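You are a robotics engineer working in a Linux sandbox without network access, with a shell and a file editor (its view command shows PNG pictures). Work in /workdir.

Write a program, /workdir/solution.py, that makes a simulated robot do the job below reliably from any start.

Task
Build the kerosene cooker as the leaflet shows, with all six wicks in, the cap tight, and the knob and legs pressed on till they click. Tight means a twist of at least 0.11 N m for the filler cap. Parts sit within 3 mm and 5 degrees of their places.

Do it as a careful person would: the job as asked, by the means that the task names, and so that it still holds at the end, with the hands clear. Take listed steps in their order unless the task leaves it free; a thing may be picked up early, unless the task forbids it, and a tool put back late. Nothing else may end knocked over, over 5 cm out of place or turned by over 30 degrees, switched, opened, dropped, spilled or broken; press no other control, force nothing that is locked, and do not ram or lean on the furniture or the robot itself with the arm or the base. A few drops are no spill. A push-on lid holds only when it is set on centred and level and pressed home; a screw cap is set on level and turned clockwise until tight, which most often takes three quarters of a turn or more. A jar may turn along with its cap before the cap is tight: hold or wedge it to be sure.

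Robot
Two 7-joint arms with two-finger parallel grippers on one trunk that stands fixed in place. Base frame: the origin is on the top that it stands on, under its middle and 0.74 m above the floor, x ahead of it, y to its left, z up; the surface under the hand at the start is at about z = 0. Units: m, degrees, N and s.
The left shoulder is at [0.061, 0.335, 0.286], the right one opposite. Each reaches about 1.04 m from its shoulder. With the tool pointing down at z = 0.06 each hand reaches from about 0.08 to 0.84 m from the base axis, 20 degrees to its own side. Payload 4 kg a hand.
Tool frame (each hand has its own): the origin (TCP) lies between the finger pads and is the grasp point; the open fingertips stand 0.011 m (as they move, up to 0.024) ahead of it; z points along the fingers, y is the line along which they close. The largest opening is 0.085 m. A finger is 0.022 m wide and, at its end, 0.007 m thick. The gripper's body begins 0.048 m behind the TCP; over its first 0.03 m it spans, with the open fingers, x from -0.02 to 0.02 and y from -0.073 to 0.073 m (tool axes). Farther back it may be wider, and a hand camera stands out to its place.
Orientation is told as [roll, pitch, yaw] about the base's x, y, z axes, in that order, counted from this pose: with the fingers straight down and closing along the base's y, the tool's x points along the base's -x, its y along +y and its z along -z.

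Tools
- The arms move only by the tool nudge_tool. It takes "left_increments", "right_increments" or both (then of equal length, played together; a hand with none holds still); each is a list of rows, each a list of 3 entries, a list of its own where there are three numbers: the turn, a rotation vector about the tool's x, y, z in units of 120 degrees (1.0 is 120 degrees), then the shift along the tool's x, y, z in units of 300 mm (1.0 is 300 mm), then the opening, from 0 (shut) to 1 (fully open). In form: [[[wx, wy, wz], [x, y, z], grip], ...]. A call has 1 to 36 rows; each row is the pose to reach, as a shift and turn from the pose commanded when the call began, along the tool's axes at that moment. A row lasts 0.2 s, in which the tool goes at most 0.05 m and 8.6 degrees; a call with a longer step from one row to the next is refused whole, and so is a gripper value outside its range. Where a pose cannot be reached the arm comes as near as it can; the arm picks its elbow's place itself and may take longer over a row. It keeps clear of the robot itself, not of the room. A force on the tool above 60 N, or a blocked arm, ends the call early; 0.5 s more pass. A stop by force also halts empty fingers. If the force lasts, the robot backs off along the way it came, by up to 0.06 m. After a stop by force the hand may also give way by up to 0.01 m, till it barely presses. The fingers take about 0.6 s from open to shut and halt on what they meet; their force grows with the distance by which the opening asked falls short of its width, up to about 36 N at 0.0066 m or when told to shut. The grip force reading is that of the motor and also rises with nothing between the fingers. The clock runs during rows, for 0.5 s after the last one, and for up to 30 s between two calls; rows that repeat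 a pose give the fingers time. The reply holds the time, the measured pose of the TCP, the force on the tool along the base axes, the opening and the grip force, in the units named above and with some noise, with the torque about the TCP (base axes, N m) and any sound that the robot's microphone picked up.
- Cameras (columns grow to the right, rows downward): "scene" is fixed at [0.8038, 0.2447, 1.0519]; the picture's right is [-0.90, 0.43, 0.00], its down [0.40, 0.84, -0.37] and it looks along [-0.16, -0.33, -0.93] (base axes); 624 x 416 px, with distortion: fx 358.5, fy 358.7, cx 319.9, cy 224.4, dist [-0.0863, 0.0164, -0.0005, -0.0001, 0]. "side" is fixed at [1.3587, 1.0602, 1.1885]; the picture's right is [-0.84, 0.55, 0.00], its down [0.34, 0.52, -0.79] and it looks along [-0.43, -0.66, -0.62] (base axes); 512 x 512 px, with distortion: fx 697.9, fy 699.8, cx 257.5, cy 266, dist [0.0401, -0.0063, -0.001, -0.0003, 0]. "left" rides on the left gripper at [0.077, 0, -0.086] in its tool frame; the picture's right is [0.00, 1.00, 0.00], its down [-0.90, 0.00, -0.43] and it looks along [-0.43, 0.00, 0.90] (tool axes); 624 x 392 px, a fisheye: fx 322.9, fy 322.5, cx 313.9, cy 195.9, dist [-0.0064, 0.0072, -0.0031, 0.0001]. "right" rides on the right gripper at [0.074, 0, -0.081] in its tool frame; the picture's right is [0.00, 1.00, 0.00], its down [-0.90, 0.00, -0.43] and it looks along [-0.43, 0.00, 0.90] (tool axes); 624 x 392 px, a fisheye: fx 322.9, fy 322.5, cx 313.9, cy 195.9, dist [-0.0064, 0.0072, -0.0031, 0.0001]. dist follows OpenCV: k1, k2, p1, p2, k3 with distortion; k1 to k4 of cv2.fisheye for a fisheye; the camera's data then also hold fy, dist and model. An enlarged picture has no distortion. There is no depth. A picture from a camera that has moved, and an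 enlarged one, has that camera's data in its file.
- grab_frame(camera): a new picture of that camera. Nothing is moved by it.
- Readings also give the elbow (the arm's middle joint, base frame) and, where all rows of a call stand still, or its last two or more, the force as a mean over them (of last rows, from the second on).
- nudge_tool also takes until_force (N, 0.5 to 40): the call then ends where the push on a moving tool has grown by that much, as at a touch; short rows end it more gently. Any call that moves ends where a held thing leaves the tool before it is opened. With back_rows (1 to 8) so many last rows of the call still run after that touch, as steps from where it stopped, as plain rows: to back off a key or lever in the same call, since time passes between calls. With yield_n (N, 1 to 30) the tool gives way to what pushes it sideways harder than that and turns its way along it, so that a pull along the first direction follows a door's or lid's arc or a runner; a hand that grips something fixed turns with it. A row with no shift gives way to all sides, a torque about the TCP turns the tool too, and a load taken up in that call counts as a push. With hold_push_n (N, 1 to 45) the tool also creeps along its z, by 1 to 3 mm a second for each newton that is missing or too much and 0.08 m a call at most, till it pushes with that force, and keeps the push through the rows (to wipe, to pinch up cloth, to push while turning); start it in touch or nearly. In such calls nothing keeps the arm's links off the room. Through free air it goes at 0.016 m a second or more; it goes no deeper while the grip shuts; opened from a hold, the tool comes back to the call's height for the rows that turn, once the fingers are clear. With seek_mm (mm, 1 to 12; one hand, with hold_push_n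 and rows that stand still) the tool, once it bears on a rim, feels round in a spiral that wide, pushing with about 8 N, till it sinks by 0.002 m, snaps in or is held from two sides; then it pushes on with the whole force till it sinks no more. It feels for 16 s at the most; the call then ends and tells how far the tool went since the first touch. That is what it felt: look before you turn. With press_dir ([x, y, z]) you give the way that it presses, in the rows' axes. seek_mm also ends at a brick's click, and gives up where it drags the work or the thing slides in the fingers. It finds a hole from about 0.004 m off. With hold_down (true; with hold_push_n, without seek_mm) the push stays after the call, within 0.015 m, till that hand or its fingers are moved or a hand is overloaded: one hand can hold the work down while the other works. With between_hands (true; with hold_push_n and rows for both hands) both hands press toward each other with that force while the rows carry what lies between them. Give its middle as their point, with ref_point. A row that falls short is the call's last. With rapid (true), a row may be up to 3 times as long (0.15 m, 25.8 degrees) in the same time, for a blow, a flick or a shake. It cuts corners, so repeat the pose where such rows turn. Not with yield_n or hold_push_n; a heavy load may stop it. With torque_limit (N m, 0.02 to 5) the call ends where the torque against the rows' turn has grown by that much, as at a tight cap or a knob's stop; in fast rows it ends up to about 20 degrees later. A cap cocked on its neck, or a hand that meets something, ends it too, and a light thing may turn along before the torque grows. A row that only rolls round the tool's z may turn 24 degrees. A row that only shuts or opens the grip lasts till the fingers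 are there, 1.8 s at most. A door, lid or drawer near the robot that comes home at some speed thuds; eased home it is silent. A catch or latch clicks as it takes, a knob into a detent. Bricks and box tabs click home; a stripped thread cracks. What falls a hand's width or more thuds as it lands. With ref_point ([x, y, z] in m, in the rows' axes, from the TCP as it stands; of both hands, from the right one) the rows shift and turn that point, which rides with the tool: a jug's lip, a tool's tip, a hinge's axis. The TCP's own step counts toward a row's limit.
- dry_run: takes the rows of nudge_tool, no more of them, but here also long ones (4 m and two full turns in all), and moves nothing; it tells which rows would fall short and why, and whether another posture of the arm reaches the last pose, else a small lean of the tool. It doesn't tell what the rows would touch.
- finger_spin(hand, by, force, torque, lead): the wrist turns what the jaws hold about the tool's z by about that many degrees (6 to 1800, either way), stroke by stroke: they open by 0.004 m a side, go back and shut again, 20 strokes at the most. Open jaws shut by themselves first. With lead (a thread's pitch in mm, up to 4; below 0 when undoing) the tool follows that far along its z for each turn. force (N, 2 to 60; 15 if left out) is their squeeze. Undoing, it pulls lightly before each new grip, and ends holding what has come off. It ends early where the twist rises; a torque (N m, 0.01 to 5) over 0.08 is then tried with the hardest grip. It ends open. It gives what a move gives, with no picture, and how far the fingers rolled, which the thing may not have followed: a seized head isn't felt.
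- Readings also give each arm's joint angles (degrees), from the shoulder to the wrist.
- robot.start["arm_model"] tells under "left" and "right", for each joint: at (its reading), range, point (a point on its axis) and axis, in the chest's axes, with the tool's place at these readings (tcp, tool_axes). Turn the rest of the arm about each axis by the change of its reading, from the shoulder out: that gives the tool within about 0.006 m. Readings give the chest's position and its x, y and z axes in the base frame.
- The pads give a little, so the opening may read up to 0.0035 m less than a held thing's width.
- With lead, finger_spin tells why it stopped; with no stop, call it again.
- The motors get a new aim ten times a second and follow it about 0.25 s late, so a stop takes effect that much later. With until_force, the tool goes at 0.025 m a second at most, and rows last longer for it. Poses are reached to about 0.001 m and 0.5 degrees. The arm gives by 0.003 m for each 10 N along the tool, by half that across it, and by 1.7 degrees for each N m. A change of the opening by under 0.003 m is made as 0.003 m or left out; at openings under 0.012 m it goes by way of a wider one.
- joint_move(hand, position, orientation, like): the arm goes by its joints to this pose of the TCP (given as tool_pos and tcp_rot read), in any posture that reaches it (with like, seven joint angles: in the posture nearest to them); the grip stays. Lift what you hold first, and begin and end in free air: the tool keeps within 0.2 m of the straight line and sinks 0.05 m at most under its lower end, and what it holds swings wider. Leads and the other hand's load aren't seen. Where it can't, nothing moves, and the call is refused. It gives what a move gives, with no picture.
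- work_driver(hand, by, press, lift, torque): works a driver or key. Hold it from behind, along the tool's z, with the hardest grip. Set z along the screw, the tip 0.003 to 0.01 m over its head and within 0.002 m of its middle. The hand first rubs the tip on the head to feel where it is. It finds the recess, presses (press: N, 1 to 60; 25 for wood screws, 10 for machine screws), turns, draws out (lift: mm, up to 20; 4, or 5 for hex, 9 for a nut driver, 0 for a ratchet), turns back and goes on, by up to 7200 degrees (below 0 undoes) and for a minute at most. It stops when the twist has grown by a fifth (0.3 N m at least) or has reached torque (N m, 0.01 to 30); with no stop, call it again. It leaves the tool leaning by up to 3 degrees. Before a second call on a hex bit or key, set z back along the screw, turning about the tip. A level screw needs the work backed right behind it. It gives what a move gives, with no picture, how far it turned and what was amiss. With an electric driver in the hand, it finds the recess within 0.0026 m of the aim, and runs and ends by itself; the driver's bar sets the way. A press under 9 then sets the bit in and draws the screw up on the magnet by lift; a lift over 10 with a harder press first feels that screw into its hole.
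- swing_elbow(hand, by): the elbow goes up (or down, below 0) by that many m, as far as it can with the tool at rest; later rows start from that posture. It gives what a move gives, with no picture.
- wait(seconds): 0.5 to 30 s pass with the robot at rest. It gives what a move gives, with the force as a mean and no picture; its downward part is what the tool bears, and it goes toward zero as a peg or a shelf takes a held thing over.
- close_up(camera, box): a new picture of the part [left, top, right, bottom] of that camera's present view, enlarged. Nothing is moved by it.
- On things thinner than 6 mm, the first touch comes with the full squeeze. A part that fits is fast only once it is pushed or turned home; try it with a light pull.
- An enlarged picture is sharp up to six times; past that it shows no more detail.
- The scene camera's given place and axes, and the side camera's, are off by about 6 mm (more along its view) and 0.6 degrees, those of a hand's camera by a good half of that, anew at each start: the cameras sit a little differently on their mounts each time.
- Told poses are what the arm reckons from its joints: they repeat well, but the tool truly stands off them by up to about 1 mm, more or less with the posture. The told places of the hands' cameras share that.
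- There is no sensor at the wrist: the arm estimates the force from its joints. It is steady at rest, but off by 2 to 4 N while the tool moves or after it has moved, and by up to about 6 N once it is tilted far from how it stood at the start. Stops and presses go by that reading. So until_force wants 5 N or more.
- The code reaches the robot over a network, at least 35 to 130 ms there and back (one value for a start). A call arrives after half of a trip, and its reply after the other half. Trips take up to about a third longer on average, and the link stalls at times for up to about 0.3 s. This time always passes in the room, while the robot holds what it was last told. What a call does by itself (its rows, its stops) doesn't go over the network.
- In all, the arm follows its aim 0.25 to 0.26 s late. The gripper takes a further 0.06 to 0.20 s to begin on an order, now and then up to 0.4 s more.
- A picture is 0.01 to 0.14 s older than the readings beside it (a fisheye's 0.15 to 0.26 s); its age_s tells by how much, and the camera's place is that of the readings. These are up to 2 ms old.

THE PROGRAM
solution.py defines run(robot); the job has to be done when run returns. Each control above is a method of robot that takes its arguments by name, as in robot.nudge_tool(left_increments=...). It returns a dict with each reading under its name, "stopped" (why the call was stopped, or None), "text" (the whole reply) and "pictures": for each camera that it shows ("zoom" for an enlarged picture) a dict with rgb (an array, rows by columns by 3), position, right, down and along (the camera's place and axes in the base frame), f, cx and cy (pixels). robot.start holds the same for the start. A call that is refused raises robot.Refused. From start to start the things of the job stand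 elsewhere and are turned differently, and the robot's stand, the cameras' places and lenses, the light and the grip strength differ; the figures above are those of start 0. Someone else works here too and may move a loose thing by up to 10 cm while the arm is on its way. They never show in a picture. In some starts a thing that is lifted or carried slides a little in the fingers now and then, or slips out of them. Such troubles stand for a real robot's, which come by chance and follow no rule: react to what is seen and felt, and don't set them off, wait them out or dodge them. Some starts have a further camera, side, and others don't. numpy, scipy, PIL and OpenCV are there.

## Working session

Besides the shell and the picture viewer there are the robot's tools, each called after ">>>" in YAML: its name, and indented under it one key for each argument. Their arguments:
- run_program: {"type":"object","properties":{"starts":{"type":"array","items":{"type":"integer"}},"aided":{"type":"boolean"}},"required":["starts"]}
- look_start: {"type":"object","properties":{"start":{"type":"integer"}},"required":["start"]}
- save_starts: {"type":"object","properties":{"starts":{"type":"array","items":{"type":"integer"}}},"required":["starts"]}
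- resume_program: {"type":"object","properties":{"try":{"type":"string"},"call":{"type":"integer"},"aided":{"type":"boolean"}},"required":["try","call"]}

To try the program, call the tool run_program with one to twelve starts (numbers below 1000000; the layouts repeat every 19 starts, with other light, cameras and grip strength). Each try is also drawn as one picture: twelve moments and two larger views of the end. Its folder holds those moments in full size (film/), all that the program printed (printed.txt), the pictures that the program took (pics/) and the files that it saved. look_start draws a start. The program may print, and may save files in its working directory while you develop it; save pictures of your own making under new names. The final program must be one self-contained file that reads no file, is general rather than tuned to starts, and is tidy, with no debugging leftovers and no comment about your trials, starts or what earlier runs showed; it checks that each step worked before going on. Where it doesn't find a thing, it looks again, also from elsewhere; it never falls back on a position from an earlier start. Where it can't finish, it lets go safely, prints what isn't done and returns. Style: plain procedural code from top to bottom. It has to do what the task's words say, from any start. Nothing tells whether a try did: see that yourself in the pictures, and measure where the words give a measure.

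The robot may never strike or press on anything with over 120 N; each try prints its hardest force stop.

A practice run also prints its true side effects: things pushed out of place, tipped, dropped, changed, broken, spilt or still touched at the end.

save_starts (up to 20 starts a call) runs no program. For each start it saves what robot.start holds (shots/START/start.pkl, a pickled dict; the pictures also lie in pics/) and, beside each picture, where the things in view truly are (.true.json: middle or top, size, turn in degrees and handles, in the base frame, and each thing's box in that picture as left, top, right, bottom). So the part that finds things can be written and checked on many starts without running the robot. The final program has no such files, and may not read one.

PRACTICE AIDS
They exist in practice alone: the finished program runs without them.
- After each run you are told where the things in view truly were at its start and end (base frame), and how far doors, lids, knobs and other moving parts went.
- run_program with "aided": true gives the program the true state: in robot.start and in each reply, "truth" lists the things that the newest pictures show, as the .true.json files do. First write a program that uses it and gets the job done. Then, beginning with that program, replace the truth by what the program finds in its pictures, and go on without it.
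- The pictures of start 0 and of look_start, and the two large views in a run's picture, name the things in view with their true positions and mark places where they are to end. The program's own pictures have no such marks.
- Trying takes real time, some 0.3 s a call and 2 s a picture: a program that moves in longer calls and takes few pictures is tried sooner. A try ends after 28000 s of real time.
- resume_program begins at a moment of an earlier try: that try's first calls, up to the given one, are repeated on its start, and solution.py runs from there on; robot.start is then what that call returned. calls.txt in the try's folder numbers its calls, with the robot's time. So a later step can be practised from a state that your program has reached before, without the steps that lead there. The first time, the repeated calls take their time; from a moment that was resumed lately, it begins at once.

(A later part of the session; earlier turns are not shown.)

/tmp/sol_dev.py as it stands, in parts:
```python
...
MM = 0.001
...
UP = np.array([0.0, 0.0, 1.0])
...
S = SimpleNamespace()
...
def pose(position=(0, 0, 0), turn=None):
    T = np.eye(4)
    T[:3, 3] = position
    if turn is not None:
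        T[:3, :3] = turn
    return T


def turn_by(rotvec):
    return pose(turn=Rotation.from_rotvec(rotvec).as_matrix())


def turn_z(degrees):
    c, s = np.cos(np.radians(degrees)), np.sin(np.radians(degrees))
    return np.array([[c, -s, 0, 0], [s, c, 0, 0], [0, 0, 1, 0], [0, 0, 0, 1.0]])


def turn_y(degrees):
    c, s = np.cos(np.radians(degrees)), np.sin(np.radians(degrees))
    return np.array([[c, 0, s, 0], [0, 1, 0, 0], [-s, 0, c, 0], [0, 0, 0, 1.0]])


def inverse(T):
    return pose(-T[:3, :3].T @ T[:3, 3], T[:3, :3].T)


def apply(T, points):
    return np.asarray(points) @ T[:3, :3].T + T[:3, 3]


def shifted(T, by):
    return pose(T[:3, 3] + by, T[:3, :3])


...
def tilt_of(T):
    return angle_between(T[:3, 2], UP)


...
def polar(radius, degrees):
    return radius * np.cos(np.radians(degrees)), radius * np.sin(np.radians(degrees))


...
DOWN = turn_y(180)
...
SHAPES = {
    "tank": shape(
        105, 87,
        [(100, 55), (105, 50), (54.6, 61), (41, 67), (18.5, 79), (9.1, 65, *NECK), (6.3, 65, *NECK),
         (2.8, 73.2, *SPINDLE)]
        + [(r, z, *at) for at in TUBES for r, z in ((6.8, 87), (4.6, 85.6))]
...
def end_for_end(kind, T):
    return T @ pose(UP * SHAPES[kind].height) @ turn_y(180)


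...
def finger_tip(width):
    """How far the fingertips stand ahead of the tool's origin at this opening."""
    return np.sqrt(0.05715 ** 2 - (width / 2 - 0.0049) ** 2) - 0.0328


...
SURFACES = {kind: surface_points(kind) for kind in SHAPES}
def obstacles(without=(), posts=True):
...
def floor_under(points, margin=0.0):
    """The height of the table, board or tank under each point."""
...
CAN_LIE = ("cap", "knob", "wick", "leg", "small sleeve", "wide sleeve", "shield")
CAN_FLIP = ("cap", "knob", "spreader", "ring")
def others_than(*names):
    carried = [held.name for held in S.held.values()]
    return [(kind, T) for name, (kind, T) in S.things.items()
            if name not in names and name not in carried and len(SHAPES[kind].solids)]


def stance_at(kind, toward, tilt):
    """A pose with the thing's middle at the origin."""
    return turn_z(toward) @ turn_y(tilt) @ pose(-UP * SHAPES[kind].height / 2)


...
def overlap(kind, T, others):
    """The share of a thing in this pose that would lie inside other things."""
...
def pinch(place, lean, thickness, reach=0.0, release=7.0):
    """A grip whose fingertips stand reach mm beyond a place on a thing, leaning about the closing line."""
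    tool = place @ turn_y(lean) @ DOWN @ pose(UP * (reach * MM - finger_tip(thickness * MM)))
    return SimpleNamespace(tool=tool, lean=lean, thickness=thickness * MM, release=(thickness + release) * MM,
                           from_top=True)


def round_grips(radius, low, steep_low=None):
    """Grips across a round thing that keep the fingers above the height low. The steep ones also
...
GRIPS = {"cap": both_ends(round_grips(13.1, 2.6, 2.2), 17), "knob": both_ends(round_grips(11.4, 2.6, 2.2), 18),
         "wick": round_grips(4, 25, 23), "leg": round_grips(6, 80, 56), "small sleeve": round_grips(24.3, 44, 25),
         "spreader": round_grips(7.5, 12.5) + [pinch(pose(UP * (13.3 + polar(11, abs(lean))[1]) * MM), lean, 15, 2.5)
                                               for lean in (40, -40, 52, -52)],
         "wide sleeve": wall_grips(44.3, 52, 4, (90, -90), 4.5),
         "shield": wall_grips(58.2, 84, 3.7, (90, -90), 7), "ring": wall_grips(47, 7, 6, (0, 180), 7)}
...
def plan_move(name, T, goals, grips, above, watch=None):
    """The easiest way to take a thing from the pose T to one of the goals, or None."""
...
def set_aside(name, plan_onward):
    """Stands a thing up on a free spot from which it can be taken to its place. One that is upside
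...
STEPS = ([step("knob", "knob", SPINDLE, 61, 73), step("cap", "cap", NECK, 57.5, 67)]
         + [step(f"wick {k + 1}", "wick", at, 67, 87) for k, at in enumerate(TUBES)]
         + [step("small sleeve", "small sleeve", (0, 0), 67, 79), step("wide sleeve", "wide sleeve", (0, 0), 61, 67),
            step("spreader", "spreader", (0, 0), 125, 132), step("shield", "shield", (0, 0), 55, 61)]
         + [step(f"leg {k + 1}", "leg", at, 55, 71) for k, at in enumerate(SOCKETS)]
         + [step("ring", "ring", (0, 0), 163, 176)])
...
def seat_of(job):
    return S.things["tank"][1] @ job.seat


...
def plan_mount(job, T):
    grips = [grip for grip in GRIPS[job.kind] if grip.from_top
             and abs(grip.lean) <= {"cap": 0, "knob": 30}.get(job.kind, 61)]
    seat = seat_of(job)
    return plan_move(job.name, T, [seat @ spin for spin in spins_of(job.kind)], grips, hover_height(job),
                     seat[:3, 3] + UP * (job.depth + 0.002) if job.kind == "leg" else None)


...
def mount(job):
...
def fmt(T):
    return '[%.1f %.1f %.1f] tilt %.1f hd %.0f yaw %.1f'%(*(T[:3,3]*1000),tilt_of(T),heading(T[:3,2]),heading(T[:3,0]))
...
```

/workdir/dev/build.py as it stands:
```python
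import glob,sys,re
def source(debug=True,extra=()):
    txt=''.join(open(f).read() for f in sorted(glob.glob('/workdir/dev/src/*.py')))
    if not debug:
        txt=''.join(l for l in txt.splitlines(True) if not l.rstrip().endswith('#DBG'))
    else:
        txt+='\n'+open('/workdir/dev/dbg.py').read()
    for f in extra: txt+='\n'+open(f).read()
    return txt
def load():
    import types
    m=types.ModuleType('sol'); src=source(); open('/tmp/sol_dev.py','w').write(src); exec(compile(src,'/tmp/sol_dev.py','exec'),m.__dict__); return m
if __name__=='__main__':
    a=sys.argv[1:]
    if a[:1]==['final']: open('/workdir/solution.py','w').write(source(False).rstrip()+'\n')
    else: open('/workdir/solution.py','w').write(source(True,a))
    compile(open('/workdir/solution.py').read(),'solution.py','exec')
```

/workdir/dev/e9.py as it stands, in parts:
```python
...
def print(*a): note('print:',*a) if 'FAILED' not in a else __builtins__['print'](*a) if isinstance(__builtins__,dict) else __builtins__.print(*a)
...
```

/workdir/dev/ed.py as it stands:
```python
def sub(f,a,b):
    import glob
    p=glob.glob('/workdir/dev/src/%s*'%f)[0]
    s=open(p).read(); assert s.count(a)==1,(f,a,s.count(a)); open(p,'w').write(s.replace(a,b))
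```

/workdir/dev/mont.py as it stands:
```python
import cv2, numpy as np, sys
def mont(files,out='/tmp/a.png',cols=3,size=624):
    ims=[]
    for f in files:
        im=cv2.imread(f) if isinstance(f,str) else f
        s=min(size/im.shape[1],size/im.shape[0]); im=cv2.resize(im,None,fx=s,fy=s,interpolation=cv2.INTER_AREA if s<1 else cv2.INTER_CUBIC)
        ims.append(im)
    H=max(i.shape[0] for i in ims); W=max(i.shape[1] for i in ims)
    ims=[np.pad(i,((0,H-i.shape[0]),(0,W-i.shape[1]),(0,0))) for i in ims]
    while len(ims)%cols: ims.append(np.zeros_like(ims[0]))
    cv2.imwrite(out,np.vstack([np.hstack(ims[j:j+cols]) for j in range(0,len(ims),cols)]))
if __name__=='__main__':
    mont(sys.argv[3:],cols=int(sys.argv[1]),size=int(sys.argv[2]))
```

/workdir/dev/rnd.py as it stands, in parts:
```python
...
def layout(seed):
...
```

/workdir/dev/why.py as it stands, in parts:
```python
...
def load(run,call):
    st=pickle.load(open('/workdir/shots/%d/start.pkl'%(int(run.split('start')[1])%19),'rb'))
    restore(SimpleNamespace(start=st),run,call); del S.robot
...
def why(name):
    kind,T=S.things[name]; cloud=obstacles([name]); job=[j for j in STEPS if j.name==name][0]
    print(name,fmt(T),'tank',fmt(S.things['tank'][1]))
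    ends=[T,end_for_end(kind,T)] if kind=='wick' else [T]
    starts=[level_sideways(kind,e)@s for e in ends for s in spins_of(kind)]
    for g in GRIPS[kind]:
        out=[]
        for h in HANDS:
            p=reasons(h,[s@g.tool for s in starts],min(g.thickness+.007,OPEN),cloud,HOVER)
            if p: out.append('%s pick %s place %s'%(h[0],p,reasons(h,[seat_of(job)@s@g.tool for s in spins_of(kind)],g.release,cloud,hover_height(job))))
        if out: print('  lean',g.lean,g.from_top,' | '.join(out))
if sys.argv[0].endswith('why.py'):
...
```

```bash
cd /workdir/dev; cat drops.py; python3 drops.py 020 2>&1 | cut -c1-200 | head -70; grep -H dropped ../runs/01*/notes.txt | sed 's#../runs/##' | cut -c1-150
```

```text
import sys,re,glob
# one line per DROP: what followed
for f in sorted(glob.glob('/workdir/runs/%s_*/notes.txt'%sys.argv[1])):
    L=open(f).read().split('\n'); print(f.split('/')[3])
    for i,l in enumerate(L):
        m=re.match(r'\[(\d+) t(\d+) r\d+ v(\d+)\] DROP (.*?) (\d+) (\d+) (\[.*\])',l)
        if not m: continue
        name=m[4]; ev=[]; last=None; res='ok'
        for k in L[i+1:]:
            b=k.split('] ',1)[-1]
            if b.startswith('DROP') or b.startswith('end') or (b.startswith('take') and not b.startswith('take '+name)): break
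            if b.startswith('FAILED'): res=b; break
            t=re.match(r'\[(\d+) t(\d+) r\d+ v(\d+)',k)
            if b.startswith('examine'): ev.append('v%s ex '%t[3]+re.sub(r' yaw.*','',b[len('examine '+name):]))
            elif b.startswith('set aside'): ev.append('aside')
            elif b.startswith('take'): ev.append('take'+b[len('take '+name):].split(' cost')[0])
            elif b.startswith('again') and 'not where' not in b and 'new grip' not in b: ev.append(b[7:].replace(name,'')[:28])
            elif b.startswith('dropped') and ev: ev.append('dropped')
        if res=='ok' and len(sys.argv)>2: continue
        print('  c%s %s %s/%s %s => %s | %s'%(m[1],name,m[5],m[6],m[7],' ; '.join(ev)[:330],res[:60]))
020_start0
  c106 wick 3 11/16 [634.6 -47.0 103.6] => v33 ex  0.407 0.751 [633.3 -40.2 67.5] tilt 0.4 hd -51 ; take right lean 0 True | ok
  c139 wick 4 7/16 [654.1 84.2 65.6] => v42 ex  0.623 0.688 [656.4 92.6 -0.1] tilt 0.1 hd 169 ; take left lean 15 True | ok
  c170 wick 5 2/17 [669.4 268.0 41.0] => v51 ex  0.637 0.749 [673.4 289.9 9.0] tilt 0.2 hd 137 ; take left lean 0 True | ok
  c259 shield 9/18 [587.9 -255.7 119.1] => v76 ex  0.92 0.869 [574.2 -259.4 9.5] tilt 0.3 hd -71 ; take right lean 0 True | ok
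  c310 leg 2 5/22 [526.0 -275.7 31.6] => v89 ex  0.634 0.518 [625.8 -228.1 15.0] tilt 90.0 hd -153 ; take right lean 61 True | ok
  c347 leg 3 15/21 [585.9 10.3 172.0] => v98 ex  0.636 0.531 [595.7 64.0 5.9] tilt 89.9 hd 152 ; v100 ex  0.636 0.537 [594.8 63.6 5.8] tilt 89.8 hd 152 | FAILED leg 3 there is no way to grip the leg 3
  c370 ring 14/16 [605.1 -60.1 192.9] => v105 ex  0.697 0.758 [601.6 -37.4 155.1] tilt 6.8 hd 86 ; take right lean 0 True | ok
020_start10
  c43 knob 10/12 [495.7 287.7 40.5] => v20 ex  0.584 0.572 [501.7 279.5 20.4] tilt 89.7 hd 0 ; v23 ex  0.598 0.587 [501.4 278.9 20.4] tilt 89.7 hd 0 ; aside ; take left lean 61 True ; take left lean 0
  c188 wick 5 9/19 [556.2 185.9 81.5] => v59 ex  0.711 0.803 [560.5 190.4 3.8] tilt 90.1 hd -91 ; v61 ex  0.707 0.807 [560.6 190.3 3.8] tilt 90.1 hd -91 | FAILED wick 5 there is no way to grip the wic
  c209 wick 6 6/21 [586.2 275.8 27.6] => v66 ex  0.602 0.704 [592.1 285.7 8.9] tilt 0.3 hd -142 ; take left lean 0 True | ok
  c242 small sleeve 11/21 [568.8 -126.4 100.1] => v75 ex  0.615 0.747 [584.0 -118.9 6.6] tilt 15.4 hd 82 ; take right lean 0 True | ok
  c301 shield 4/19 [487.7 -314.7 138.4] => v92 ex  1.004 0.905 [481.9 -296.7 8.9] tilt 0.0 hd -31 ; take right lean 0 True | ok
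  c353 leg 2 21/25 [562.3 128.7 113.2] => v105 ex  0.694 0.846 [564.0 130.0 55.0] tilt 0.2 hd -120 ; take left lean 0 True | ok
  c393 leg 3 9/16 [456.5 -2.4 170.6] => v114 ex  0.549 0.51 [328.2 -39.2 6.0] tilt 89.9 hd 21 ; v116 ex  0.568 0.47 [330.9 -40.8 6.0] tilt 89.8 hd 22 ; aside ; take right lean 90 True ; v121 ex  0.528
020_start12
  c38 knob 9/18 [507.1 203.4 52.1] => v17 ex  0.764 0.64 [515.1 224.3 9.0] tilt 0.1 hd 16 ; take left lean 0 True | ok
  c201 wide sleeve 10/13 [498.6 -30.2 149.4] => v60 ex  0.658 0.888 [500.1 -19.7 61.0] tilt 0.5 hd -145 ; take right lean 0 True | ok
  c233 spreader 12/14 [498.1 -20.7 148.8] => v69 ex  0.623 0.84 [500.0 -21.8 124.3] tilt 0.1 hd -123 ; take right lean 0 True | ok
  c264 shield 6/21 [558.8 -281.4 33.9] => v78 ex  0.861 0.84 [567.8 -301.3 8.8] tilt 0.4 hd -174 ; take right lean 0 True | ok
  c296 leg 1 12/20 [515.9 13.2 170.2] => v87 ex  0.65 0.594 [615.1 245.1 15.3] tilt 90.3 hd -108 ; v89 ex  0.661 0.608 [578.3 129.6 14.9] tilt 90.0 hd 73 | FAILED leg 1 there is no way to grip the leg
  c334 leg 3 10/20 [497.7 -179.0 102.7] => v98 ex  0.532 0.739 [495.2 -186.2 12.8] tilt 52.6 hd 87 ; v100 ex  0.565 0.78 [495.1 -186.5 12.9] tilt 52.7 hd 86 ; aside ; take right lean 90 True ; take ri
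  c432 ring 2/16 [496.2 236.6 89.1] => v135 ex  0.814 0.813 [494.9 236.9 9.5] tilt 0.2 hd 136 ; take left lean 0 True ; the  does not sit right ; take right lean 0 True ; the  does not sit right ; tak
020_start14
  c45 knob 8/10 [519.6 388.0 40.5] => v20 ex  0.656 0.627 [518.5 387.1 20.6] tilt 89.8 hd 1 ; v23 ex  0.646 0.623 [518.9 387.3 20.5] tilt 89.7 hd 1 ; aside ; take left lean 61 True ; take left lean 0 
  c103 cap 15/17 [486.6 62.9 83.3] => v35 ex  0.682 0.651 [484.6 61.1 56.1] tilt 2.2 hd 53 ; take right lean 0 True | ok
  c213 wick 6 1/14 [622.1 183.5 41.0] => v64 ex  0.605 0.679 [624.1 185.5 9.0] tilt 0.1 hd 154 ; take left lean 0 True | ok
  c246 small sleeve 4/22 [606.7 -401.9 125.0] => v75 ex  0.566 0.715 [656.0 -531.4 25.1] tilt 90.0 hd 117 ; v77 ex  0.579 0.727 [656.1 -531.0 24.8] tilt 89.9 hd 117 | FAILED small sleeve there is no w
  c271 wide sleeve 7/15 [506.4 -158.4 112.9] => v82 ex  0.7 0.902 [499.6 -173.8 9.6] tilt 3.4 hd 95 ; take right lean 0 True | ok
  c302 spreader 14/18 [482.8 -22.2 147.1] => v91 ex  0.614 0.805 [485.4 -21.8 79.7] tilt 1.8 hd -175 ; v93 ex  0.605 0.805 [485.3 -21.8 79.7] tilt 1.8 hd -173 | FAILED spreader there is no way to grip
  c387 ring 6/17 [469.8 198.3 171.6] => v114 ex  0.813 0.799 [470.1 212.9 9.3] tilt 0.0 hd 103 ; take right lean 0 True | ok
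020_start4
  c113 wick 2 17/21 [520.6 -33.1 103.5] => v36 ex  0.122 0.116 [492.6 0.7 71.5] tilt 90.0 hd -65 ; v38 ex  0.148 0.192 [502.2 7.1 79.5] tilt 0.1 hd 28 ; v42 ex  0.12 0.135 [499.1 -3.7 79.5] tilt 0.1 h
  c206 wick 4 14/16 [548.5 18.3 85.5] => v67 ex  0.402 0.667 [548.5 17.6 67.6] tilt 0.1 hd 88 ; take left lean 0 True | ok
  c251 wick 6 5/14 [578.5 107.9 85.1] => v80 ex  0.611 0.621 [582.0 109.0 0.2] tilt 0.2 hd 86 ; take left lean 0 True | ok
  c579 shield 17/21 [515.6 -29.7 167.3] => v167 ex  0.912 0.842 [508.4 -228.8 8.7] tilt 0.1 hd -99 ; take right lean 0 True | ok
  c626 leg 1 6/11 [457.8 -110.1 87.8] => v178 ex  0.691 0.6 [315.1 -153.9 6.1] tilt 90.2 hd 88 ; v180 ex  0.692 0.565 [315.1 -154.1 6.0] tilt 90.1 hd 88 | FAILED leg 1 there is no way to grip the leg 
  c648 leg 2 7/22 [474.7 -179.1 71.7] => v185 ex  0.441 0.593 [459.6 -198.2 14.0] tilt 67.7 hd 82 ; take right lean 61 True ; the  lies otherwise than pla ; take right lean 50 True ; v197 ex  0.641 0.
  c729 leg 3 2/24 [398.4 -334.1 50.3] => v206 ex  0.229 0.421 [318.0 -43.6 17.2] tilt 84.8 hd -90 ; v208 ex  -0.011 0.327 [318.3 -68.0 5.5] tilt 73.4 hd -89 ; v212 ex  0.637 0.586 [658.0 -313.8 15.2] 
  c842 ring 19/21 [518.5 0.8 192.5] => v258 ex  0.632 0.804 [518.6 1.1 156.9] tilt 6.6 hd 141 ; take right lean 0 True ; the  does not sit right ; take right lean 0 True ; the  does not sit right ; ta
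020_start8
  c58 cap 7/12 [646.4 -17.0 80.0] => v21 ex  0.888 0.842 [648.7 -23.2 -0.0] tilt 0.2 hd 45 ; take right lean 0 True | ok
  c181 small sleeve 5/20 [654.2 -235.8 66.3] => v54 ex  0.612 0.806 [657.5 -257.0 33.3] tilt 90.0 hd 164 ; v56 ex  0.626 0.814 [657.4 -257.2 33.5] tilt 90.0 hd 164 | FAILED small sleeve there is no wa
  c280 leg 2 3/23 [448.5 -275.3 119.3] => v85 ex  0.709 0.704 [306.9 -293.0 5.7] tilt 83.7 hd -23 ; take left lean 61 True | ok
  c316 leg 3 9/12 [574.7 -43.1 90.8] => v94 ex  0.764 0.857 [571.0 -50.2 55.1] tilt 0.0 hd 179 ; take right lean 0 True | ok
011_start3/notes.txt:[93 t208 r338 v29] dropped cap [652.0 -116.4 83.0] tilt 0.3 hd -16 yaw -167.1
011_start3/notes.txt:[182 t389 r634 v71] dropped cap [681.3 -145.0 83.4] tilt 0.1 hd -90 yaw 124.1
014_start9/notes.txt:[199 t464 r796 v53] dropped small sleeve [631.2 -426.5 38.9] tilt 0.2 hd -164 yaw 158.8
018_start11/notes.txt:[175 t404 r688 v49] dropped wide sleeve [530.2 -168.4 39.6] tilt 0.1 hd 163 yaw -71.1
018_start11/notes.txt:[218 t479 r822 v62] dropped shield [571.0 -158.5 132.8] tilt 0.6 hd 146 yaw -164.0
018_start11/notes.txt:[232 t503 r864 v67] dropped shield [567.9 -203.2 40.0] tilt 0.2 hd -161 yaw -163.1
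018_start15/notes.txt:[192 t429 r732 v54] dropped wide sleeve [533.4 -163.7 131.1] tilt 0.3 hd 119 yaw 45.4
019_start3/notes.txt:[161 t398 r799 v45] dropped small sleeve [660.2 -417.2 39.4] tilt 0.1 hd 119 yaw -179.3
019_start3/notes.txt:[267 t598 r1182 v74] dropped leg 3 [512.3 -278.6 52.4] tilt 0.2 hd 130 yaw 164.9
019_start6/notes.txt:[156 t395 r765 v45] dropped wick 4 [519.0 124.8 79.8] tilt 0.3 hd 100 yaw -171.1
019_start7/notes.txt:[39 t112 r221 v13] dropped knob [502.1 42.2 88.8] tilt 0.3 hd -178 yaw -146.5
```

```bash
cd /workdir/dev; cat rnd.py; cat ed.py; cat show.py
```

```text
import build,sys,time,glob,pickle; M=build.load(); globals().update(M.__dict__)
M.note=lambda *a: None
NOM={'small sleeve':('right',110,-95),'wide sleeve':('right',-10,85),'shield':('right',-15,-75),'spreader':('right',120,10),'cap':('right',130,105),'ring':('left',-45,-30),'knob':('left',50,120)}
def layout(seed):
    rng=np.random.default_rng(seed)
    n=rng.choice([0,1,2,4,5,9,11,13,15,16,17,18])
    st=pickle.load(open('/workdir/shots/%s/start.pkl'%n,'rb')); set_up(SimpleNamespace(start=st)); del S.robot
    th=pickle.load(open('/workdir/dev/things_%s.pkl'%n,'rb'))
    G=np.eye(4)
    if n!=1 and rng.random()<.3:
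        c=pose((0.45,0,0)); G=c@turn_z(rng.uniform(-35,35))@inverse(c)
    th={k:(kind,G@T) for k,(kind,T) in th.items() if k not in NOM}
    th['tank']=('tank',th['tank'][1]@turn_z(rng.uniform(0,360)))
    S.things=th
    fr={}
    for h,row,sg in (('right','leg',1),('left','wick',-1)):
        B=th[h+' board'][1]; c=np.mean([T[:3,3] for k,(kind,T) in th.items() if kind==row],axis=0)
        fr[h]=max((B@turn_z(a) for a in (0,180)),key=lambda U:-sg*apply(inverse(U),c)[0])
    for k in ('shield','wide sleeve','ring','small sleeve','spreader','cap','knob'):
        h,x,y=NOM[k]; f=SHAPES[k]
        for _ in range(500):
            d=rng.normal(0,18,2)
            if rng.random()<.4: d+=polar(rng.uniform(30,250 if f.radius<.02 else 110),rng.uniform(0,360))
            p=np.array([x,y])+d
            if p[0]>175 or abs(p[1])>195 or p[0]<-165: continue
            out=np.abs(p)-(150,140); ax=int(out[1]>out[0]); o=out[ax]; foot={'spreader':20.5,'ring':77}.get(k,f.radius*1000)
            E=fr[h]@pose((*p*MM,0))@turn_z([0 if p[0]>0 else 180,90 if p[1]>0 else -90][ax])
            u=rng.random(); lie=pose(UP*f.radius)@turn_z(rng.uniform(0,360))@turn_y(90)@pose(-UP*f.height/2)
            if o<0: T=E@pose(UP*.009)@turn_z(rng.uniform(0,360))
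            elif k in('cap','knob','small sleeve') and o>np.hypot(f.radius,f.height/2)*1000*.9 and u<.7: T=E@(lie if u<.5 or k=='small sleeve' else end_for_end(k,np.eye(4)))
            elif o>f.radius*1000: T=E@turn_z(rng.uniform(0,360))
            elif o<foot*.6 and k!='ring':
                a=np.degrees(np.arcsin(9/(foot+o)))*(1.0 if k!='spreader' else 1.1); T=E@turn_y(a); T=shifted(T,-UP*apply(T,SURFACES[k])[:,2].min())
            else: continue
            mine=apply(T,SURFACES[k]); cl=obstacles(); cl=cl[cl[:,2]>.0095]
            if any(np.linalg.norm((T-U)[:2,3])<max(SHAPES[kk].radius,f.radius) for kk,U in th.values() if kk not in('board','leaflet')): continue
            if np.linalg.norm(mine[::3,None,:2]-cl[::2,:2],axis=2).min()<.010: continue
            if min(np.linalg.norm(T[:2,3]-S.shoulder[hh][:2]) for hh in HANDS)>.83: continue
            th[k]=(k,T); break
        else: return layout(seed+100000)
    return n
def fake_take(name,plan): S.log.append('%s:aside(%d)'%(name,tilt_of(plan.goal))); S.things[name]=(S.things[name][0],plan.goal)
M.take=fake_take; M.put_down=lambda *a: None
def trial(seed):
    n=layout(seed); S.log=[]; bad=[]; t=time.time()
    for job in STEPS:
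        for _ in range(5):
            T=S.things[job.name][1]; plan=plan_mount(job,T)
            if plan: break
            try: M.set_aside(job.name,lambda T: plan_mount(job,T))
            except Trouble as e: bad.append('%s %s'%(job.name,fmt(T)[:-10])); break
        else: bad.append(job.name+' loop')
        S.things[job.name]=(job.kind,seat_of(job))
    return n,bad,S.log,time.time()-t
if sys.argv[0].endswith('rnd.py'):
    for seed in (range(int(sys.argv[1]),int(sys.argv[2])) if sys.argv[1]!='-' else map(int,sys.argv[2:])):
        n,bad,log,t=trial(seed); print(seed,'base',n,'BAD' if bad else 'ok',bad,log,'%.0fs'%t,flush=True)
def sub(f,a,b):
    import glob
    p=glob.glob('/workdir/dev/src/%s*'%f)[0]
    s=open(p).read(); assert s.count(a)==1,(f,a,s.count(a)); open(p,'w').write(s.replace(a,b))
import build,sys; globals().update(build.load().__dict__)
from mont import mont
# show.py RUN COLS SIZE v1 v2 ... : overlays the state noted at the NEXT view (suffix r = raw)
V=load_views('/workdir/runs/'+sys.argv[1]); ims=[]
for a in sys.argv[4:]:
    i=int(a.rstrip('rn')); v=V[i]; n=V[min(i+1,len(V)-1)] if a.endswith('n') else v
    S.mount_error=v.mount_error; S.held={}
    items=[] if a.endswith('r') else [kT for k,kT in n.things.items() if k not in [h['name'] for h in v.held.values()]]+[(h['kind'],v.tool@n.held.get(k,h)['pose']) for k,h in v.held.items() if k==v.camera]
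    im=overlay(v,items); cv2.putText(im,a,(5,20),0,.7,(0,0,255),2); ims.append(im)
mont(ims,cols=int(sys.argv[2]),size=int(sys.argv[3]))
```

```bash
cd /workdir/dev; cp -r src /workdir/src_020_backup; cat > /tmp/p.py <<'EOF'
from ed import sub
sub('70','''def pinch(place, lean, thickness, reach=0.0, release=7.0):
    """A grip whose fingertips stand reach mm beyond a place on a thing, leaning about the closing line."""
    tool = place @ turn_y(lean) @ DOWN @ pose(UP * (reach * MM - finger_tip(thickness * MM)))
    return SimpleNamespace(tool=tool, lean=lean, thickness=thickness * MM, release=(thickness + release) * MM,
                           from_top=True)
''','''def pinch(place, lean, thickness, reach=0.0, release=7.0, makeshift=0.0):
    """A grip whose fingertips stand reach mm beyond a place on a thing, leaning about the closing line.
    A makeshift one costs that much more, and only serves to move the thing to a better spot."""
    tool = place @ turn_y(lean) @ DOWN @ pose(UP * (reach * MM - finger_tip(thickness * MM)))
    return SimpleNamespace(tool=tool, lean=lean, thickness=thickness * MM, release=(thickness + release) * MM,
                           cost=min(abs(lean), 33) / 18 + makeshift, mounts=not makeshift)


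def safe_reach(radius, lean):
    """How far leaning fingertips may reach past the axis of a thing that lies on its side."""
    cos, sin = np.abs(polar(1, lean))
    return min((radius - 1.5 - 11 * cos) / sin, 6)
''')
sub('70','''    for lean in (0, 15, -15, 28, -28) + ((50, 56, 61, 90) + ((-33, -40) if radius > 10 else ()) if steep_low else ()):
        cos, sin = polar(1, abs(lean))
        steep = abs(lean) > 30
        reach = min((radius - 1.5 - 11 * cos) / sin, 6) if steep else min(radius / 3, 4)
''','''    for lean in (0, 15, -15, 28, -28) + ((50, 56, 61) + ((-33, -40) if radius > 10 else ()) if steep_low else ()):
        cos, sin = polar(1, abs(lean))
        steep = abs(lean) > 30
        reach = safe_reach(radius, lean) if steep else min(radius / 3, 4)
''')
sub('70','''def both_ends(grips, height):
    turned = [SimpleNamespace(**vars(grip)) for grip in grips]
    for grip in turned:
        grip.tool, grip.from_top = pose(UP * height * MM) @ turn_y(180) @ grip.tool, False
    return grips + turned
''','''def side_grips(radius, height, shares=(0.5,)):
    """Makeshift grips across a thing that lies on its side, at these shares of its length."""
    return [pinch(pose(UP * height * share * MM), side * lean, 2 * radius, safe_reach(radius, lean),
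                  makeshift=0.1 + abs(lean - 90) / 40 + 2 * abs(share - 0.5))
            for share in shares for lean in (90, 75, 105, 61, 119) for side in (1, -1)]


def end_grips(length):
    """Makeshift grips of a short rod by its two ends, in the middle or at a corner of the pads."""
    across = pose(UP * length / 2 * MM) @ turn_by((np.pi / 2, 0, 0))
    return [pinch(across @ pose((aside * MM, 0, 0)), 0, length, 2, makeshift=3) for aside in (0, 8.5, -8.5)]


def both_ends(grips, height):
    turned = [SimpleNamespace(**vars(grip)) for grip in grips]
    for grip in turned:
        grip.tool, grip.mounts = pose(UP * height * MM) @ turn_y(180) @ grip.tool, False
    return grips + turned
''')
sub('70','''GRIPS = {"cap": both_ends(round_grips(13.1, 2.6, 2.2), 17), "knob": both_ends(round_grips(11.4, 2.6, 2.2), 18),
         "wick": round_grips(4, 25, 23), "leg": round_grips(6, 80, 56), "small sleeve": round_grips(24.3, 44, 25),
''','''GRIPS = {"cap": both_ends(round_grips(13.1, 2.6, 2.2), 17) + side_grips(13.1, 17),
         "knob": both_ends(round_grips(11.4, 2.6, 2.2), 18) + side_grips(11.4, 18),
         "wick": round_grips(4, 25, 23) + side_grips(4, 40, (0.5, 0.1, 0.9)) + end_grips(40),
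         "leg": round_grips(6, 80, 56) + side_grips(6, 108, (0.5, 0.3, 0.7, 0.08, 0.92)),
         "small sleeve": round_grips(24.3, 44, 25) + side_grips(24.3, 65, (0.5, 0.2, 0.8)),
''')
sub('70','''        for grip in sorted(grips, key=lambda grip: abs(grip.lean)):
            base = min(abs(grip.lean), 33) / 18
            if best and base + 0.5 > best.cost:
''','''        for grip in sorted(grips, key=lambda grip: grip.cost):
            if best and grip.cost + 0.5 > best.cost:
''')
sub('70','''                    cost = (base + pick_cost''','''                    cost = (grip.cost + pick_cost''')
sub('80','''plan.grip.lean, plan.grip.from_top,''','''plan.grip.lean, plan.grip.mounts,''')
sub('80','''    grips = [grip for grip in GRIPS[job.kind] if grip.from_top
             and abs(grip.lean) <= {"cap": 0, "knob": 30}.get(job.kind, 61)]
''','''    steepest = {"cap": 0, "knob": 30}.get(job.kind, 90)
    grips = [grip for grip in GRIPS[job.kind] if grip.mounts and abs(grip.lean) <= steepest]
''')
sub('80','''    upright = [turn_z(a) for a in range(0, 360, 15)]
    on_side = [pose(UP * form.radius) @ turn @ turn_y(side) @ pose(-UP * form.height / 2)
               for turn in upright for side in (90, -90)]
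    upside_down = [end_for_end(kind, turn) for turn in upright]
    ladder = [upright] * (form.radius > 0.01) + [on_side] * (kind in CAN_LIE) + [upside_down] * (kind in CAN_FLIP)

    def plan_to(start, stances, spot):
        return plan_move(name, start, [shifted(stance, spot) for stance in stances], GRIPS[kind], 0.04)

    for rung, stances in enumerate(ladder):
        plans = []
        for spot in spots if tilt_of(stances[0]) > tilt_of(T) - 125 else ():
            plan = plan_to(T, stances, spot)
            onward = plan and (plan_to(plan.goal, ladder[rung - 1], spot) if rung else plan_onward(plan.goal))
            if onward:
                plans.append((plan.cost + onward.cost + 0.15 * len(plans), plan))
            if len(plans) == 3:
                break
''','''    on_side = [shifted(stance_at(kind, toward, 90), UP * form.radius) for toward in range(0, 360, 30)]
    ladder = ([[np.eye(4)]] * (form.radius > 0.01) + [on_side] * (kind in CAN_LIE)
              + [[end_for_end(kind, np.eye(4))]] * (kind in CAN_FLIP))

    def plan_to(start, stances, spot):
        goals = [shifted(stance, spot) @ turn_z(a) for stance in stances for a in range(0, 360, 15)]
        return plan_move(name, start, goals, GRIPS[kind], 0.04)

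    for rung, stances in enumerate(ladder):
        plans = []
        for spot in spots if tilt_of(stances[0]) > tilt_of(T) - 125 else ():
            if len(plans) == 3 or not plan_to(T, stances, spot):
                continue
            onward = [(plan_to(shifted(stance, spot), ladder[rung - 1], spot) if rung
                       else plan_onward(shifted(stance, spot)), stance) for stance in stances]
            for second, stance in sorted((way for way in onward if way[0]), key=lambda way: way[0].cost):
                first = plan_to(T, [stance], spot)
                if first:
                    plans.append((first.cost + second.cost + 0.15 * len(plans), first))
                    break
''')
EOF
PYTHONPATH=. python3 /tmp/p.py; python3 build.py; sed -i 's/g.from_top/g.mounts/' why.py
cat > t40.py <<'EOF'
import sys,time; from why import *
import why
def fake_take(name,plan): S.log.append('aside(tilt %d lean %d %s cost %.1f)'%(tilt_of(plan.goal),plan.grip.lean,plan.hand[0],plan.cost)); S.things[name]=(S.things[name][0],plan.goal)
M.take=fake_take; M.put_down=lambda *a: None
def solve(name):
    job=[j for j in STEPS if j.name==name][0]; S.log=[]
    for _ in range(5):
        T=S.things[job.name][1]; plan=plan_mount(job,T)
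        if plan: S.log.append('mount(lean %d %s cost %.1f)'%(plan.grip.lean,plan.hand[0],plan.cost)); return True
        try: M.set_aside(job.name,lambda T: plan_mount(job,T))
        except Trouble as e: return False
    return False
if sys.argv[0].endswith('t40.py'):
  for a in sys.argv[1:]:
    run,name=a.split(':'); name=name.replace('_',' ')
    call=[int(l[1:].split()[0]) for l in open('/workdir/runs/'+run+'/notes.txt') if 'FAILED '+name in l][0]
    load(run,call); t=time.time(); print(a,solve(name),S.log,'%.0fs'%(time.time()-t),flush=True)
EOF
timeout 550 python3 t40.py 020_start0:leg_3 020_start10:wick_5 020_start10:leg_3 020_start12:leg_1 020_start14:small_sleeve 020_start4:leg_1 020_start8:small_sleeve 2>&1 | cut -c1-220
```

```text
020_start0:leg_3 True ['aside(tilt 90 lean 75 r cost 3.4)', 'mount(lean 56 l cost 2.5)'] 8s
020_start10:wick_5 True ['aside(tilt 90 lean -105 l cost 3.9)', 'mount(lean 50 r cost 2.7)'] 11s
020_start10:leg_3 True ['aside(tilt 90 lean -75 l cost 3.1)', 'mount(lean 50 r cost 3.4)'] 7s
020_start12:leg_1 True ['aside(tilt 90 lean 75 l cost 3.5)', 'mount(lean 61 l cost 2.6)'] 8s
020_start14:small_sleeve True ['aside(tilt 90 lean 90 r cost 3.3)', 'mount(lean -28 r cost 2.4)'] 8s
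020_start4:leg_1 False [] 2s
020_start8:small_sleeve True ['aside(tilt 0 lean 61 r cost 5.9)', 'mount(lean 0 r cost 0.3)'] 2s
```

```bash
cd /workdir/dev; cat > t41.py <<'EOF'
# random lying rods: how many have a plan?
import sys,time; from t40 import *
import rnd
M.take=fake_take
def case(seed,kind):
    rng=np.random.default_rng(seed+777); n=rnd.layout(seed)
    jobs=[j for j in STEPS if j.kind==kind]; job=jobs[rng.integers(len(jobs))]
    for j in STEPS[:STEPS.index(job)]: S.things[j.name]=(j.kind,seat_of(j))
    a,b=S.things[job.name][1][:3,3],seat_of(job)[:3,3]; f=SHAPES[kind]
    for _ in range(1000):
        c=a+(b-a)*rng.random()**1.5; c[:2]+=rng.normal(0,{'leg':.07,'wick':.02,'small sleeve':.05,'wide sleeve':.05,'shield':.05}.get(kind,.03),2); c[2]=0
        yaw=rng.uniform(0,360); T=shifted(stance_at(kind,yaw,90),c)
        ends=apply(T,[(0,0,z) for z in np.linspace(0,f.height,13)]); fl=floor_under(ends,f.radius*.5)
        if fl.max()>.056: continue
        if fl.max()!=fl.min():
            if fl[6]!=fl.max() or fl[5]!=fl.max() or fl[7]!=fl.max(): continue
        T=shifted(T,UP*(fl.max()+f.radius))
        cl=obstacles([job.name]); loc=apply(inverse(T),cl)
        if ((np.hypot(loc[:,0],loc[:,1])<f.radius+.001)&(loc[:,2]>-.002)&(loc[:,2]<f.height+.002)&(cl[:,2]>fl.max()+.001)).any(): continue
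        if apply(inverse(S.things['leaflet'][1]),ends)[:,0].min()<f.radius: continue
        if overlap(kind,T,others_than(job.name))>0: continue
        break
    S.things[job.name]=(kind,T); return job,T
if sys.argv[0].endswith('t41.py'):
  kind=sys.argv[1].replace('_',' '); ok=0; direct=0; seeds=range(int(sys.argv[2]),int(sys.argv[3])) if sys.argv[2]!='-' else list(map(int,sys.argv[3:]))
  for seed in seeds:
    job,T=case(seed,kind); t=time.time(); r=solve(job.name); ok+=r; direct+=r and len(S.log)==1
    if not r or sys.argv[2]=='-':
        cl=[(np.linalg.norm(apply(U,SURFACES[k])[:,None]-apply(T,[(0,0,z) for z in np.linspace(0,SHAPES[kind].height,9)]),axis=2).min()/MM,nm) for nm,(k,U) in S.things.items() if nm!=job.name]
        print(seed,job.name,r,fmt(T)[:-10],[(round(d),nm) for d,nm in sorted(cl)[:3]],S.log,'%.0fs'%(time.time()-t),flush=True)
  print(kind,'ok',ok,'direct',direct,'of',len(seeds))
EOF
(timeout 570 python3 t41.py leg 0 70 > /tmp/leg.txt 2>&1 &) ; timeout 570 python3 t41.py wick 0 70 > /tmp/wick.txt 2>&1; sleep 5; cat /tmp/leg.txt /tmp/wick.txt | cut -c1-220
```

```text
Traceback (most recent call last):
  File "/workdir/dev/t41.py", line 27, in <module>
    job,T=case(seed,kind); t=time.time(); r=solve(job.name); ok+=r; direct+=r and len(S.log)==1
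          ~~~~^^^^^^^^^^^
  File "/workdir/dev/t41.py", line 8, in case
    for j in STEPS[:STEPS.index(job)]: S.things[j.name]=(j.kind,seat_of(j))
                                                                ~~~~~~~^^^
  File "/tmp/sol_dev.py", line 1584, in seat_of
    return S.things["tank"][1] @ job.seat
           ^^^^^^^^
AttributeError: 'types.SimpleNamespace' object has no attribute 'things'
Traceback (most recent call last):
  File "/workdir/dev/t41.py", line 27, in <module>
    job,T=case(seed,kind); t=time.time(); r=solve(job.name); ok+=r; direct+=r and len(S.log)==1
          ~~~~^^^^^^^^^^^
  File "/workdir/dev/t41.py", line 8, in case
    for j in STEPS[:STEPS.index(job)]: S.things[j.name]=(j.kind,seat_of(j))
                                                                ~~~~~~~^^^
  File "/tmp/sol_dev.py", line 1584, in seat_of
    return S.things["tank"][1] @ job.seat
           ^^^^^^^^
AttributeError: 'types.SimpleNamespace' object has no attribute 'things'
```

```bash
cd /workdir/dev; cat build.py; sed -i 's/^import build,sys,time,glob,pickle; M=build.load(); globals().update(M.__dict__)/import build,sys,time,glob,pickle; M=sys.modules["why"].M if "why" in sys.modules else build.load(); globals().update(M.__dict__)/' rnd.py
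(timeout 570 python3 t41.py leg 0 70 > /tmp/leg.txt 2>&1 &) ; timeout 570 python3 t41.py wick 0 70 > /tmp/wick.txt 2>&1; sleep 5; cat /tmp/leg.txt /tmp/wick.txt | cut -c1-220
```

```text
import glob,sys,re
def source(debug=True,extra=()):
    txt=''.join(open(f).read() for f in sorted(glob.glob('/workdir/dev/src/*.py')))
    if not debug:
        txt=''.join(l for l in txt.splitlines(True) if not l.rstrip().endswith('#DBG'))
    else:
        txt+='\n'+open('/workdir/dev/dbg.py').read()
    for f in extra: txt+='\n'+open(f).read()
    return txt
def load():
    import types
    m=types.ModuleType('sol'); src=source(); open('/tmp/sol_dev.py','w').write(src); exec(compile(src,'/tmp/sol_dev.py','exec'),m.__dict__); return m
if __name__=='__main__':
    a=sys.argv[1:]
    if a[:1]==['final']: open('/workdir/solution.py','w').write(source(False).rstrip()+'\n')
    else: open('/workdir/solution.py','w').write(source(True,a))
    compile(open('/workdir/solution.py').read(),'solution.py','exec')
11 leg 2 False [576.4 -92.3 6.0] tilt 90.0 hd 173 [(10, 'tank'), (34, 'right board'), (59, 'leg 1')] [] 5s
28 leg 1 False [395.2 -521.1 6.0] tilt 90.0 hd 9 [(15, 'right board'), (38, 'leg holder 1'), (38, 'leg holder 2')] [] 2s
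42 leg 3 False [832.1 -287.8 6.0] tilt 90.0 hd -67 [(6, 'right board'), (151, 'leg holder 3'), (192, 'leg holder 2')] [] 0s
43 leg 2 False [442.7 149.9 6.0] tilt 90.0 hd -121  [(7, 'leaflet'), (77, 'left board'), (104, 'tank')] [] 3s
leg ok 66 direct 37 of 70
34 wick 1 False [673.7 14.0 59.0] tilt 90.0 hd -160  [(4, 'tank'), (55, 'knob'), (110, 'left board')] [] 8s
57 wick 6 False [702.4 54.6 4.0] tilt 90.0 hd -172  [(15, 'tank'), (56, 'left board'), (82, 'cap')] [] 6s
wick ok 68 direct 29 of 70
```

```bash
cd /workdir/runs; awk -F'[][ ]' '$2>=334 && $2<=425' 020_start12/notes.txt | sed 's/ r[0-9]* / /; s/ yaw [-0-9.]*//' | cut -c1-150 | head -70
```

```text
[334 t771 v94] DROP leg 3 10 20 [497.7 -179.0 102.7] tilt 1.6 hd 78
[337 t778 v94] print: the leg 3 slipped out of the fingers
[337 t778 v94] dropped leg 3 [526.9 -130.1 202.4] tilt 1.1 hd 91
[337 t778 v94] print: the leg 3 is not where it was
[337 t778 v94] again: the leg 3 is not where it was
[341 t784 v96] find leg 3 0.477 [495.6 -186.4 11.3] tilt 53.1 hd 87
[347 t828 v98] examine leg 3 0.532 0.739 [495.2 -186.2 12.8] tilt 52.6 hd 87
[351 t839 v100] examine leg 3 0.565 0.78 [495.1 -186.5 12.9] tilt 52.7 hd 86
[351 t839 v100] set aside leg 3 [538.0 -379.0 15.0] tilt 90.0 hd 90
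[351 t839 v100] take leg 3 right lean 90 True cost 4.838
[353 t852 v101] look leg 3 0.756 [494.0 -185.5 12.9] tilt 52.8 hd 86 [-1.1  1.   0. ]
[356 t858 v101] gripped 11.6 24.3 [-0.  -0.1  0.3]
[360 t867 v102] load 0.62 [-0.1  0.5 -2.8] 2.137 loose 0.545 [-0.5  1.1 -2.6] 3.93
[362 t870 v102] lowered [0.5 0.4 0.8] False [-0.4, -1.3, 2.4] 
[364 t874 v102] print: the leg 3 has been set down for a new grip
[364 t874 v102] again: the leg 3 has been set down for a new grip
[364 t874 v102] take leg 3 right lean 56 True cost 2.654
[366 t877 v103] pin 0.06 0.005
[366 t877 v103] look leg 3 0.565 [538.4 -257.1 14.9] tilt 89.9 hd -89 [  0.4 121.9  -0.1]
[366 t877 v103] print: the leg 3 lies otherwise than planned
[366 t877 v103] again: the leg 3 lies otherwise than planned
[366 t877 v103] take leg 3 right lean 50 True cost 3.257
[369 t884 v104] second look leg 3 0.419 0.227 [538.0 -382.4 14.9] tilt 89.9 hd 90
[369 t884 v104] print: the leg 3 is not where it was
[369 t884 v104] again: the leg 3 is not where it was
[375 t897 v106] find leg 3 0.589 [537.9 -379.1 15.1] tilt 90.0 hd 90
[380 t907 v108] examine leg 3 0.528 0.639 [539.2 -379.4 15.0] tilt 90.0 hd 90
[380 t907 v108] pin 0.123 0.158
[380 t907 v108] take leg 3 right lean 56 True cost 2.615
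[382 t911 v109] pin 0.079 0.01
[382 t911 v109] look leg 3 0.609 [538.3 -258.8 14.8] tilt 89.8 hd -90 [ -0.9 120.6  -0.1]
[382 t911 v109] print: the leg 3 lies otherwise than planned
[382 t911 v109] again: the leg 3 lies otherwise than planned
[382 t911 v109] take leg 3 right lean 50 True cost 3.169
[385 t918 v110] second look leg 3 0.386 0.22 [537.8 -382.6 14.9] tilt 89.9 hd 90
[385 t918 v110] print: the leg 3 is not where it was
[385 t918 v110] again: the leg 3 is not where it was
[389 t924 v112] find leg 3 0.641 [537.4 -259.0 15.0] tilt 90.0 hd -91
[393 t932 v114] examine leg 3 0.469 0.58 [538.4 -257.3 15.0] tilt 90.0 hd -91
[393 t932 v114] pin 0.208 0.098
[393 t932 v114] take leg 3 right lean 50 True cost 2.959
[395 t940 v115] second look leg 3 0.451 0.289 [537.5 -255.5 15.0] tilt 90.0 hd -92
[395 t940 v115] print: the leg 3 is not where it was
[395 t940 v115] again: the leg 3 is not where it was
[399 t946 v117] find leg 3 0.52 [539.0 -257.5 15.0] tilt 90.0 hd -90
[403 t954 v119] examine leg 3 0.544 0.664 [538.9 -379.4 14.9] tilt 90.0 hd 90
[403 t954 v119] pin 0.119 0.155
[403 t954 v119] take leg 3 right lean 56 True cost 2.599
[405 t957 v120] second look leg 3 0.54 0.351 [537.3 -255.6 15.0] tilt 90.0 hd -92
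[405 t957 v120] print: the leg 3 is not where it was
[405 t957 v120] again: the leg 3 is not where it was
[409 t963 v122] find leg 3 0.589 [537.9 -378.0 15.0] tilt 90.0 hd 90
[413 t971 v124] examine leg 3 0.495 0.615 [537.4 -379.7 14.8] tilt 90.0 hd 89
[413 t971 v124] pin 0.111 0.166
[413 t971 v124] take leg 3 right lean 56 True cost 2.598
[415 t974 v125] second look leg 3 0.483 0.341 [537.7 -255.9 15.0] tilt 90.0 hd -92
[415 t974 v125] print: the leg 3 is not where it was
[415 t974 v125] again: the leg 3 is not where it was
[419 t980 v127] find leg 3 0.579 [538.3 -377.9 15.0] tilt 90.0 hd 90
[423 t988 v129] examine leg 3 0.493 0.651 [539.0 -258.7 14.7] tilt 89.9 hd -90
[423 t988 v129] pin 0.146 0.088
[423 t988 v129] take leg 3 right lean 56 True cost 2.592
[425 t991 v130] second look leg 3 0.548 0.326 [536.8 -256.1 15.0] tilt 90.0 hd -92
[425 t991 v130] print: the leg 3 is not where it was
[425 t991 v130] again: the leg 3 is not where it was
[425 t991 v130] FAILED leg 3 the leg 3 could not be fitted
[425 t991 v130] take ring left lean 0 True cost 0.453
```

```bash
cd /workdir/runs; awk -F'[][ ]' '$2>=393 && $2<=451' 020_start10/notes.txt | sed 's/ r[0-9]* / /; s/ yaw [-0-9.]*//' | cut -c1-150 | head -40
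```

```text
[393 t880 v110] DROP leg 3 9 16 [456.5 -2.4 170.6] tilt 0.3 hd 60
[396 t887 v110] print: the leg 3 slipped out of the fingers
[396 t887 v110] dropped leg 3 [464.1 20.8 153.6] tilt 0.3 hd -172
[396 t887 v110] print: the leg 3 is not where it was
[396 t887 v110] again: the leg 3 is not where it was
[400 t892 v112] find leg 3 0.687 [331.4 -40.4 6.0] tilt 90.0 hd 22
[406 t914 v114] examine leg 3 0.549 0.51 [328.2 -39.2 6.0] tilt 89.9 hd 21
[406 t914 v114] pin 0.382 0.267
[411 t925 v116] examine leg 3 0.568 0.47 [330.9 -40.8 6.0] tilt 89.8 hd 22
[411 t925 v116] pin 0.349 0.246
[411 t925 v116] set aside leg 3 [599.3 -228.2 15.0] tilt 90.0 hd 150
[411 t925 v116] take leg 3 right lean 90 True cost 2.288
[413 t930 v117] second look leg 3 0.49 0.433 [341.7 -34.9 6.0] tilt 90.0 hd 21
[413 t930 v117] print: the leg 3 is not where it was
[413 t930 v117] again: the leg 3 is not where it was
[417 t938 v119] find leg 3 0.628 [330.4 -41.0 6.1] tilt 90.0 hd 22
[421 t947 v121] examine leg 3 0.528 0.546 [328.9 -39.0 6.0] tilt 89.9 hd 21
[421 t947 v121] pin 0.359 0.25
[425 t956 v123] examine leg 3 0.585 0.513 [442.9 4.3 5.9] tilt 89.9 hd -159
[425 t956 v123] pin 0.248 0.355
[425 t956 v123] set aside leg 3 [598.9 -227.8 15.0] tilt 90.0 hd 150
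[425 t956 v123] take leg 3 right lean 90 True cost 2.279
[427 t961 v124] second look leg 3 0.504 0.445 [341.8 -34.5 6.0] tilt 90.0 hd 20
[427 t961 v124] print: the leg 3 is not where it was
[427 t961 v124] again: the leg 3 is not where it was
[431 t968 v126] find leg 3 0.639 [330.1 -41.1 6.0] tilt 90.0 hd 22
[435 t977 v128] examine leg 3 0.442 0.6 [440.3 7.6 6.1] tilt 90.0 hd -157
[435 t977 v128] pin 0.25 0.315
[439 t986 v130] examine leg 3 0.573 0.551 [331.4 -41.8 6.0] tilt 89.9 hd 23
[439 t986 v130] pin 0.351 0.245
[439 t986 v130] set aside leg 3 [599.7 -228.8 15.0] tilt 90.0 hd 150
[439 t986 v130] take leg 3 right lean 90 True cost 2.325
[441 t990 v131] second look leg 3 0.505 0.458 [341.7 -34.2 6.0] tilt 90.0 hd 20
[441 t990 v131] pin 0.011 0.439
[441 t990 v131] look leg 3 0.479 [341.6 -34.4 6.0] tilt 90.0 hd 20 [-101.5  -39.    -0.3]
[441 t990 v131] print: the leg 3 lies otherwise than planned
[441 t990 v131] again: the leg 3 lies otherwise than planned
[445 t999 v133] examine leg 3 0.561 0.529 [441.3 4.6 6.1] tilt 90.1 hd -158
[445 t999 v133] pin 0.25 0.367
[445 t999 v133] set aside leg 3 [597.6 -228.3 15.0] tilt 90.0 hd 150
```

```bash
cd /workdir/dev; python3 show.py 020_start12 3 520 103r 104r 107r 108r 115r 120r; cp /tmp/a.png /tmp/b.png; python3 show.py 020_start10 3 520 113r 114r 117r 131r 127r 128r
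```

```text
(no output)
```

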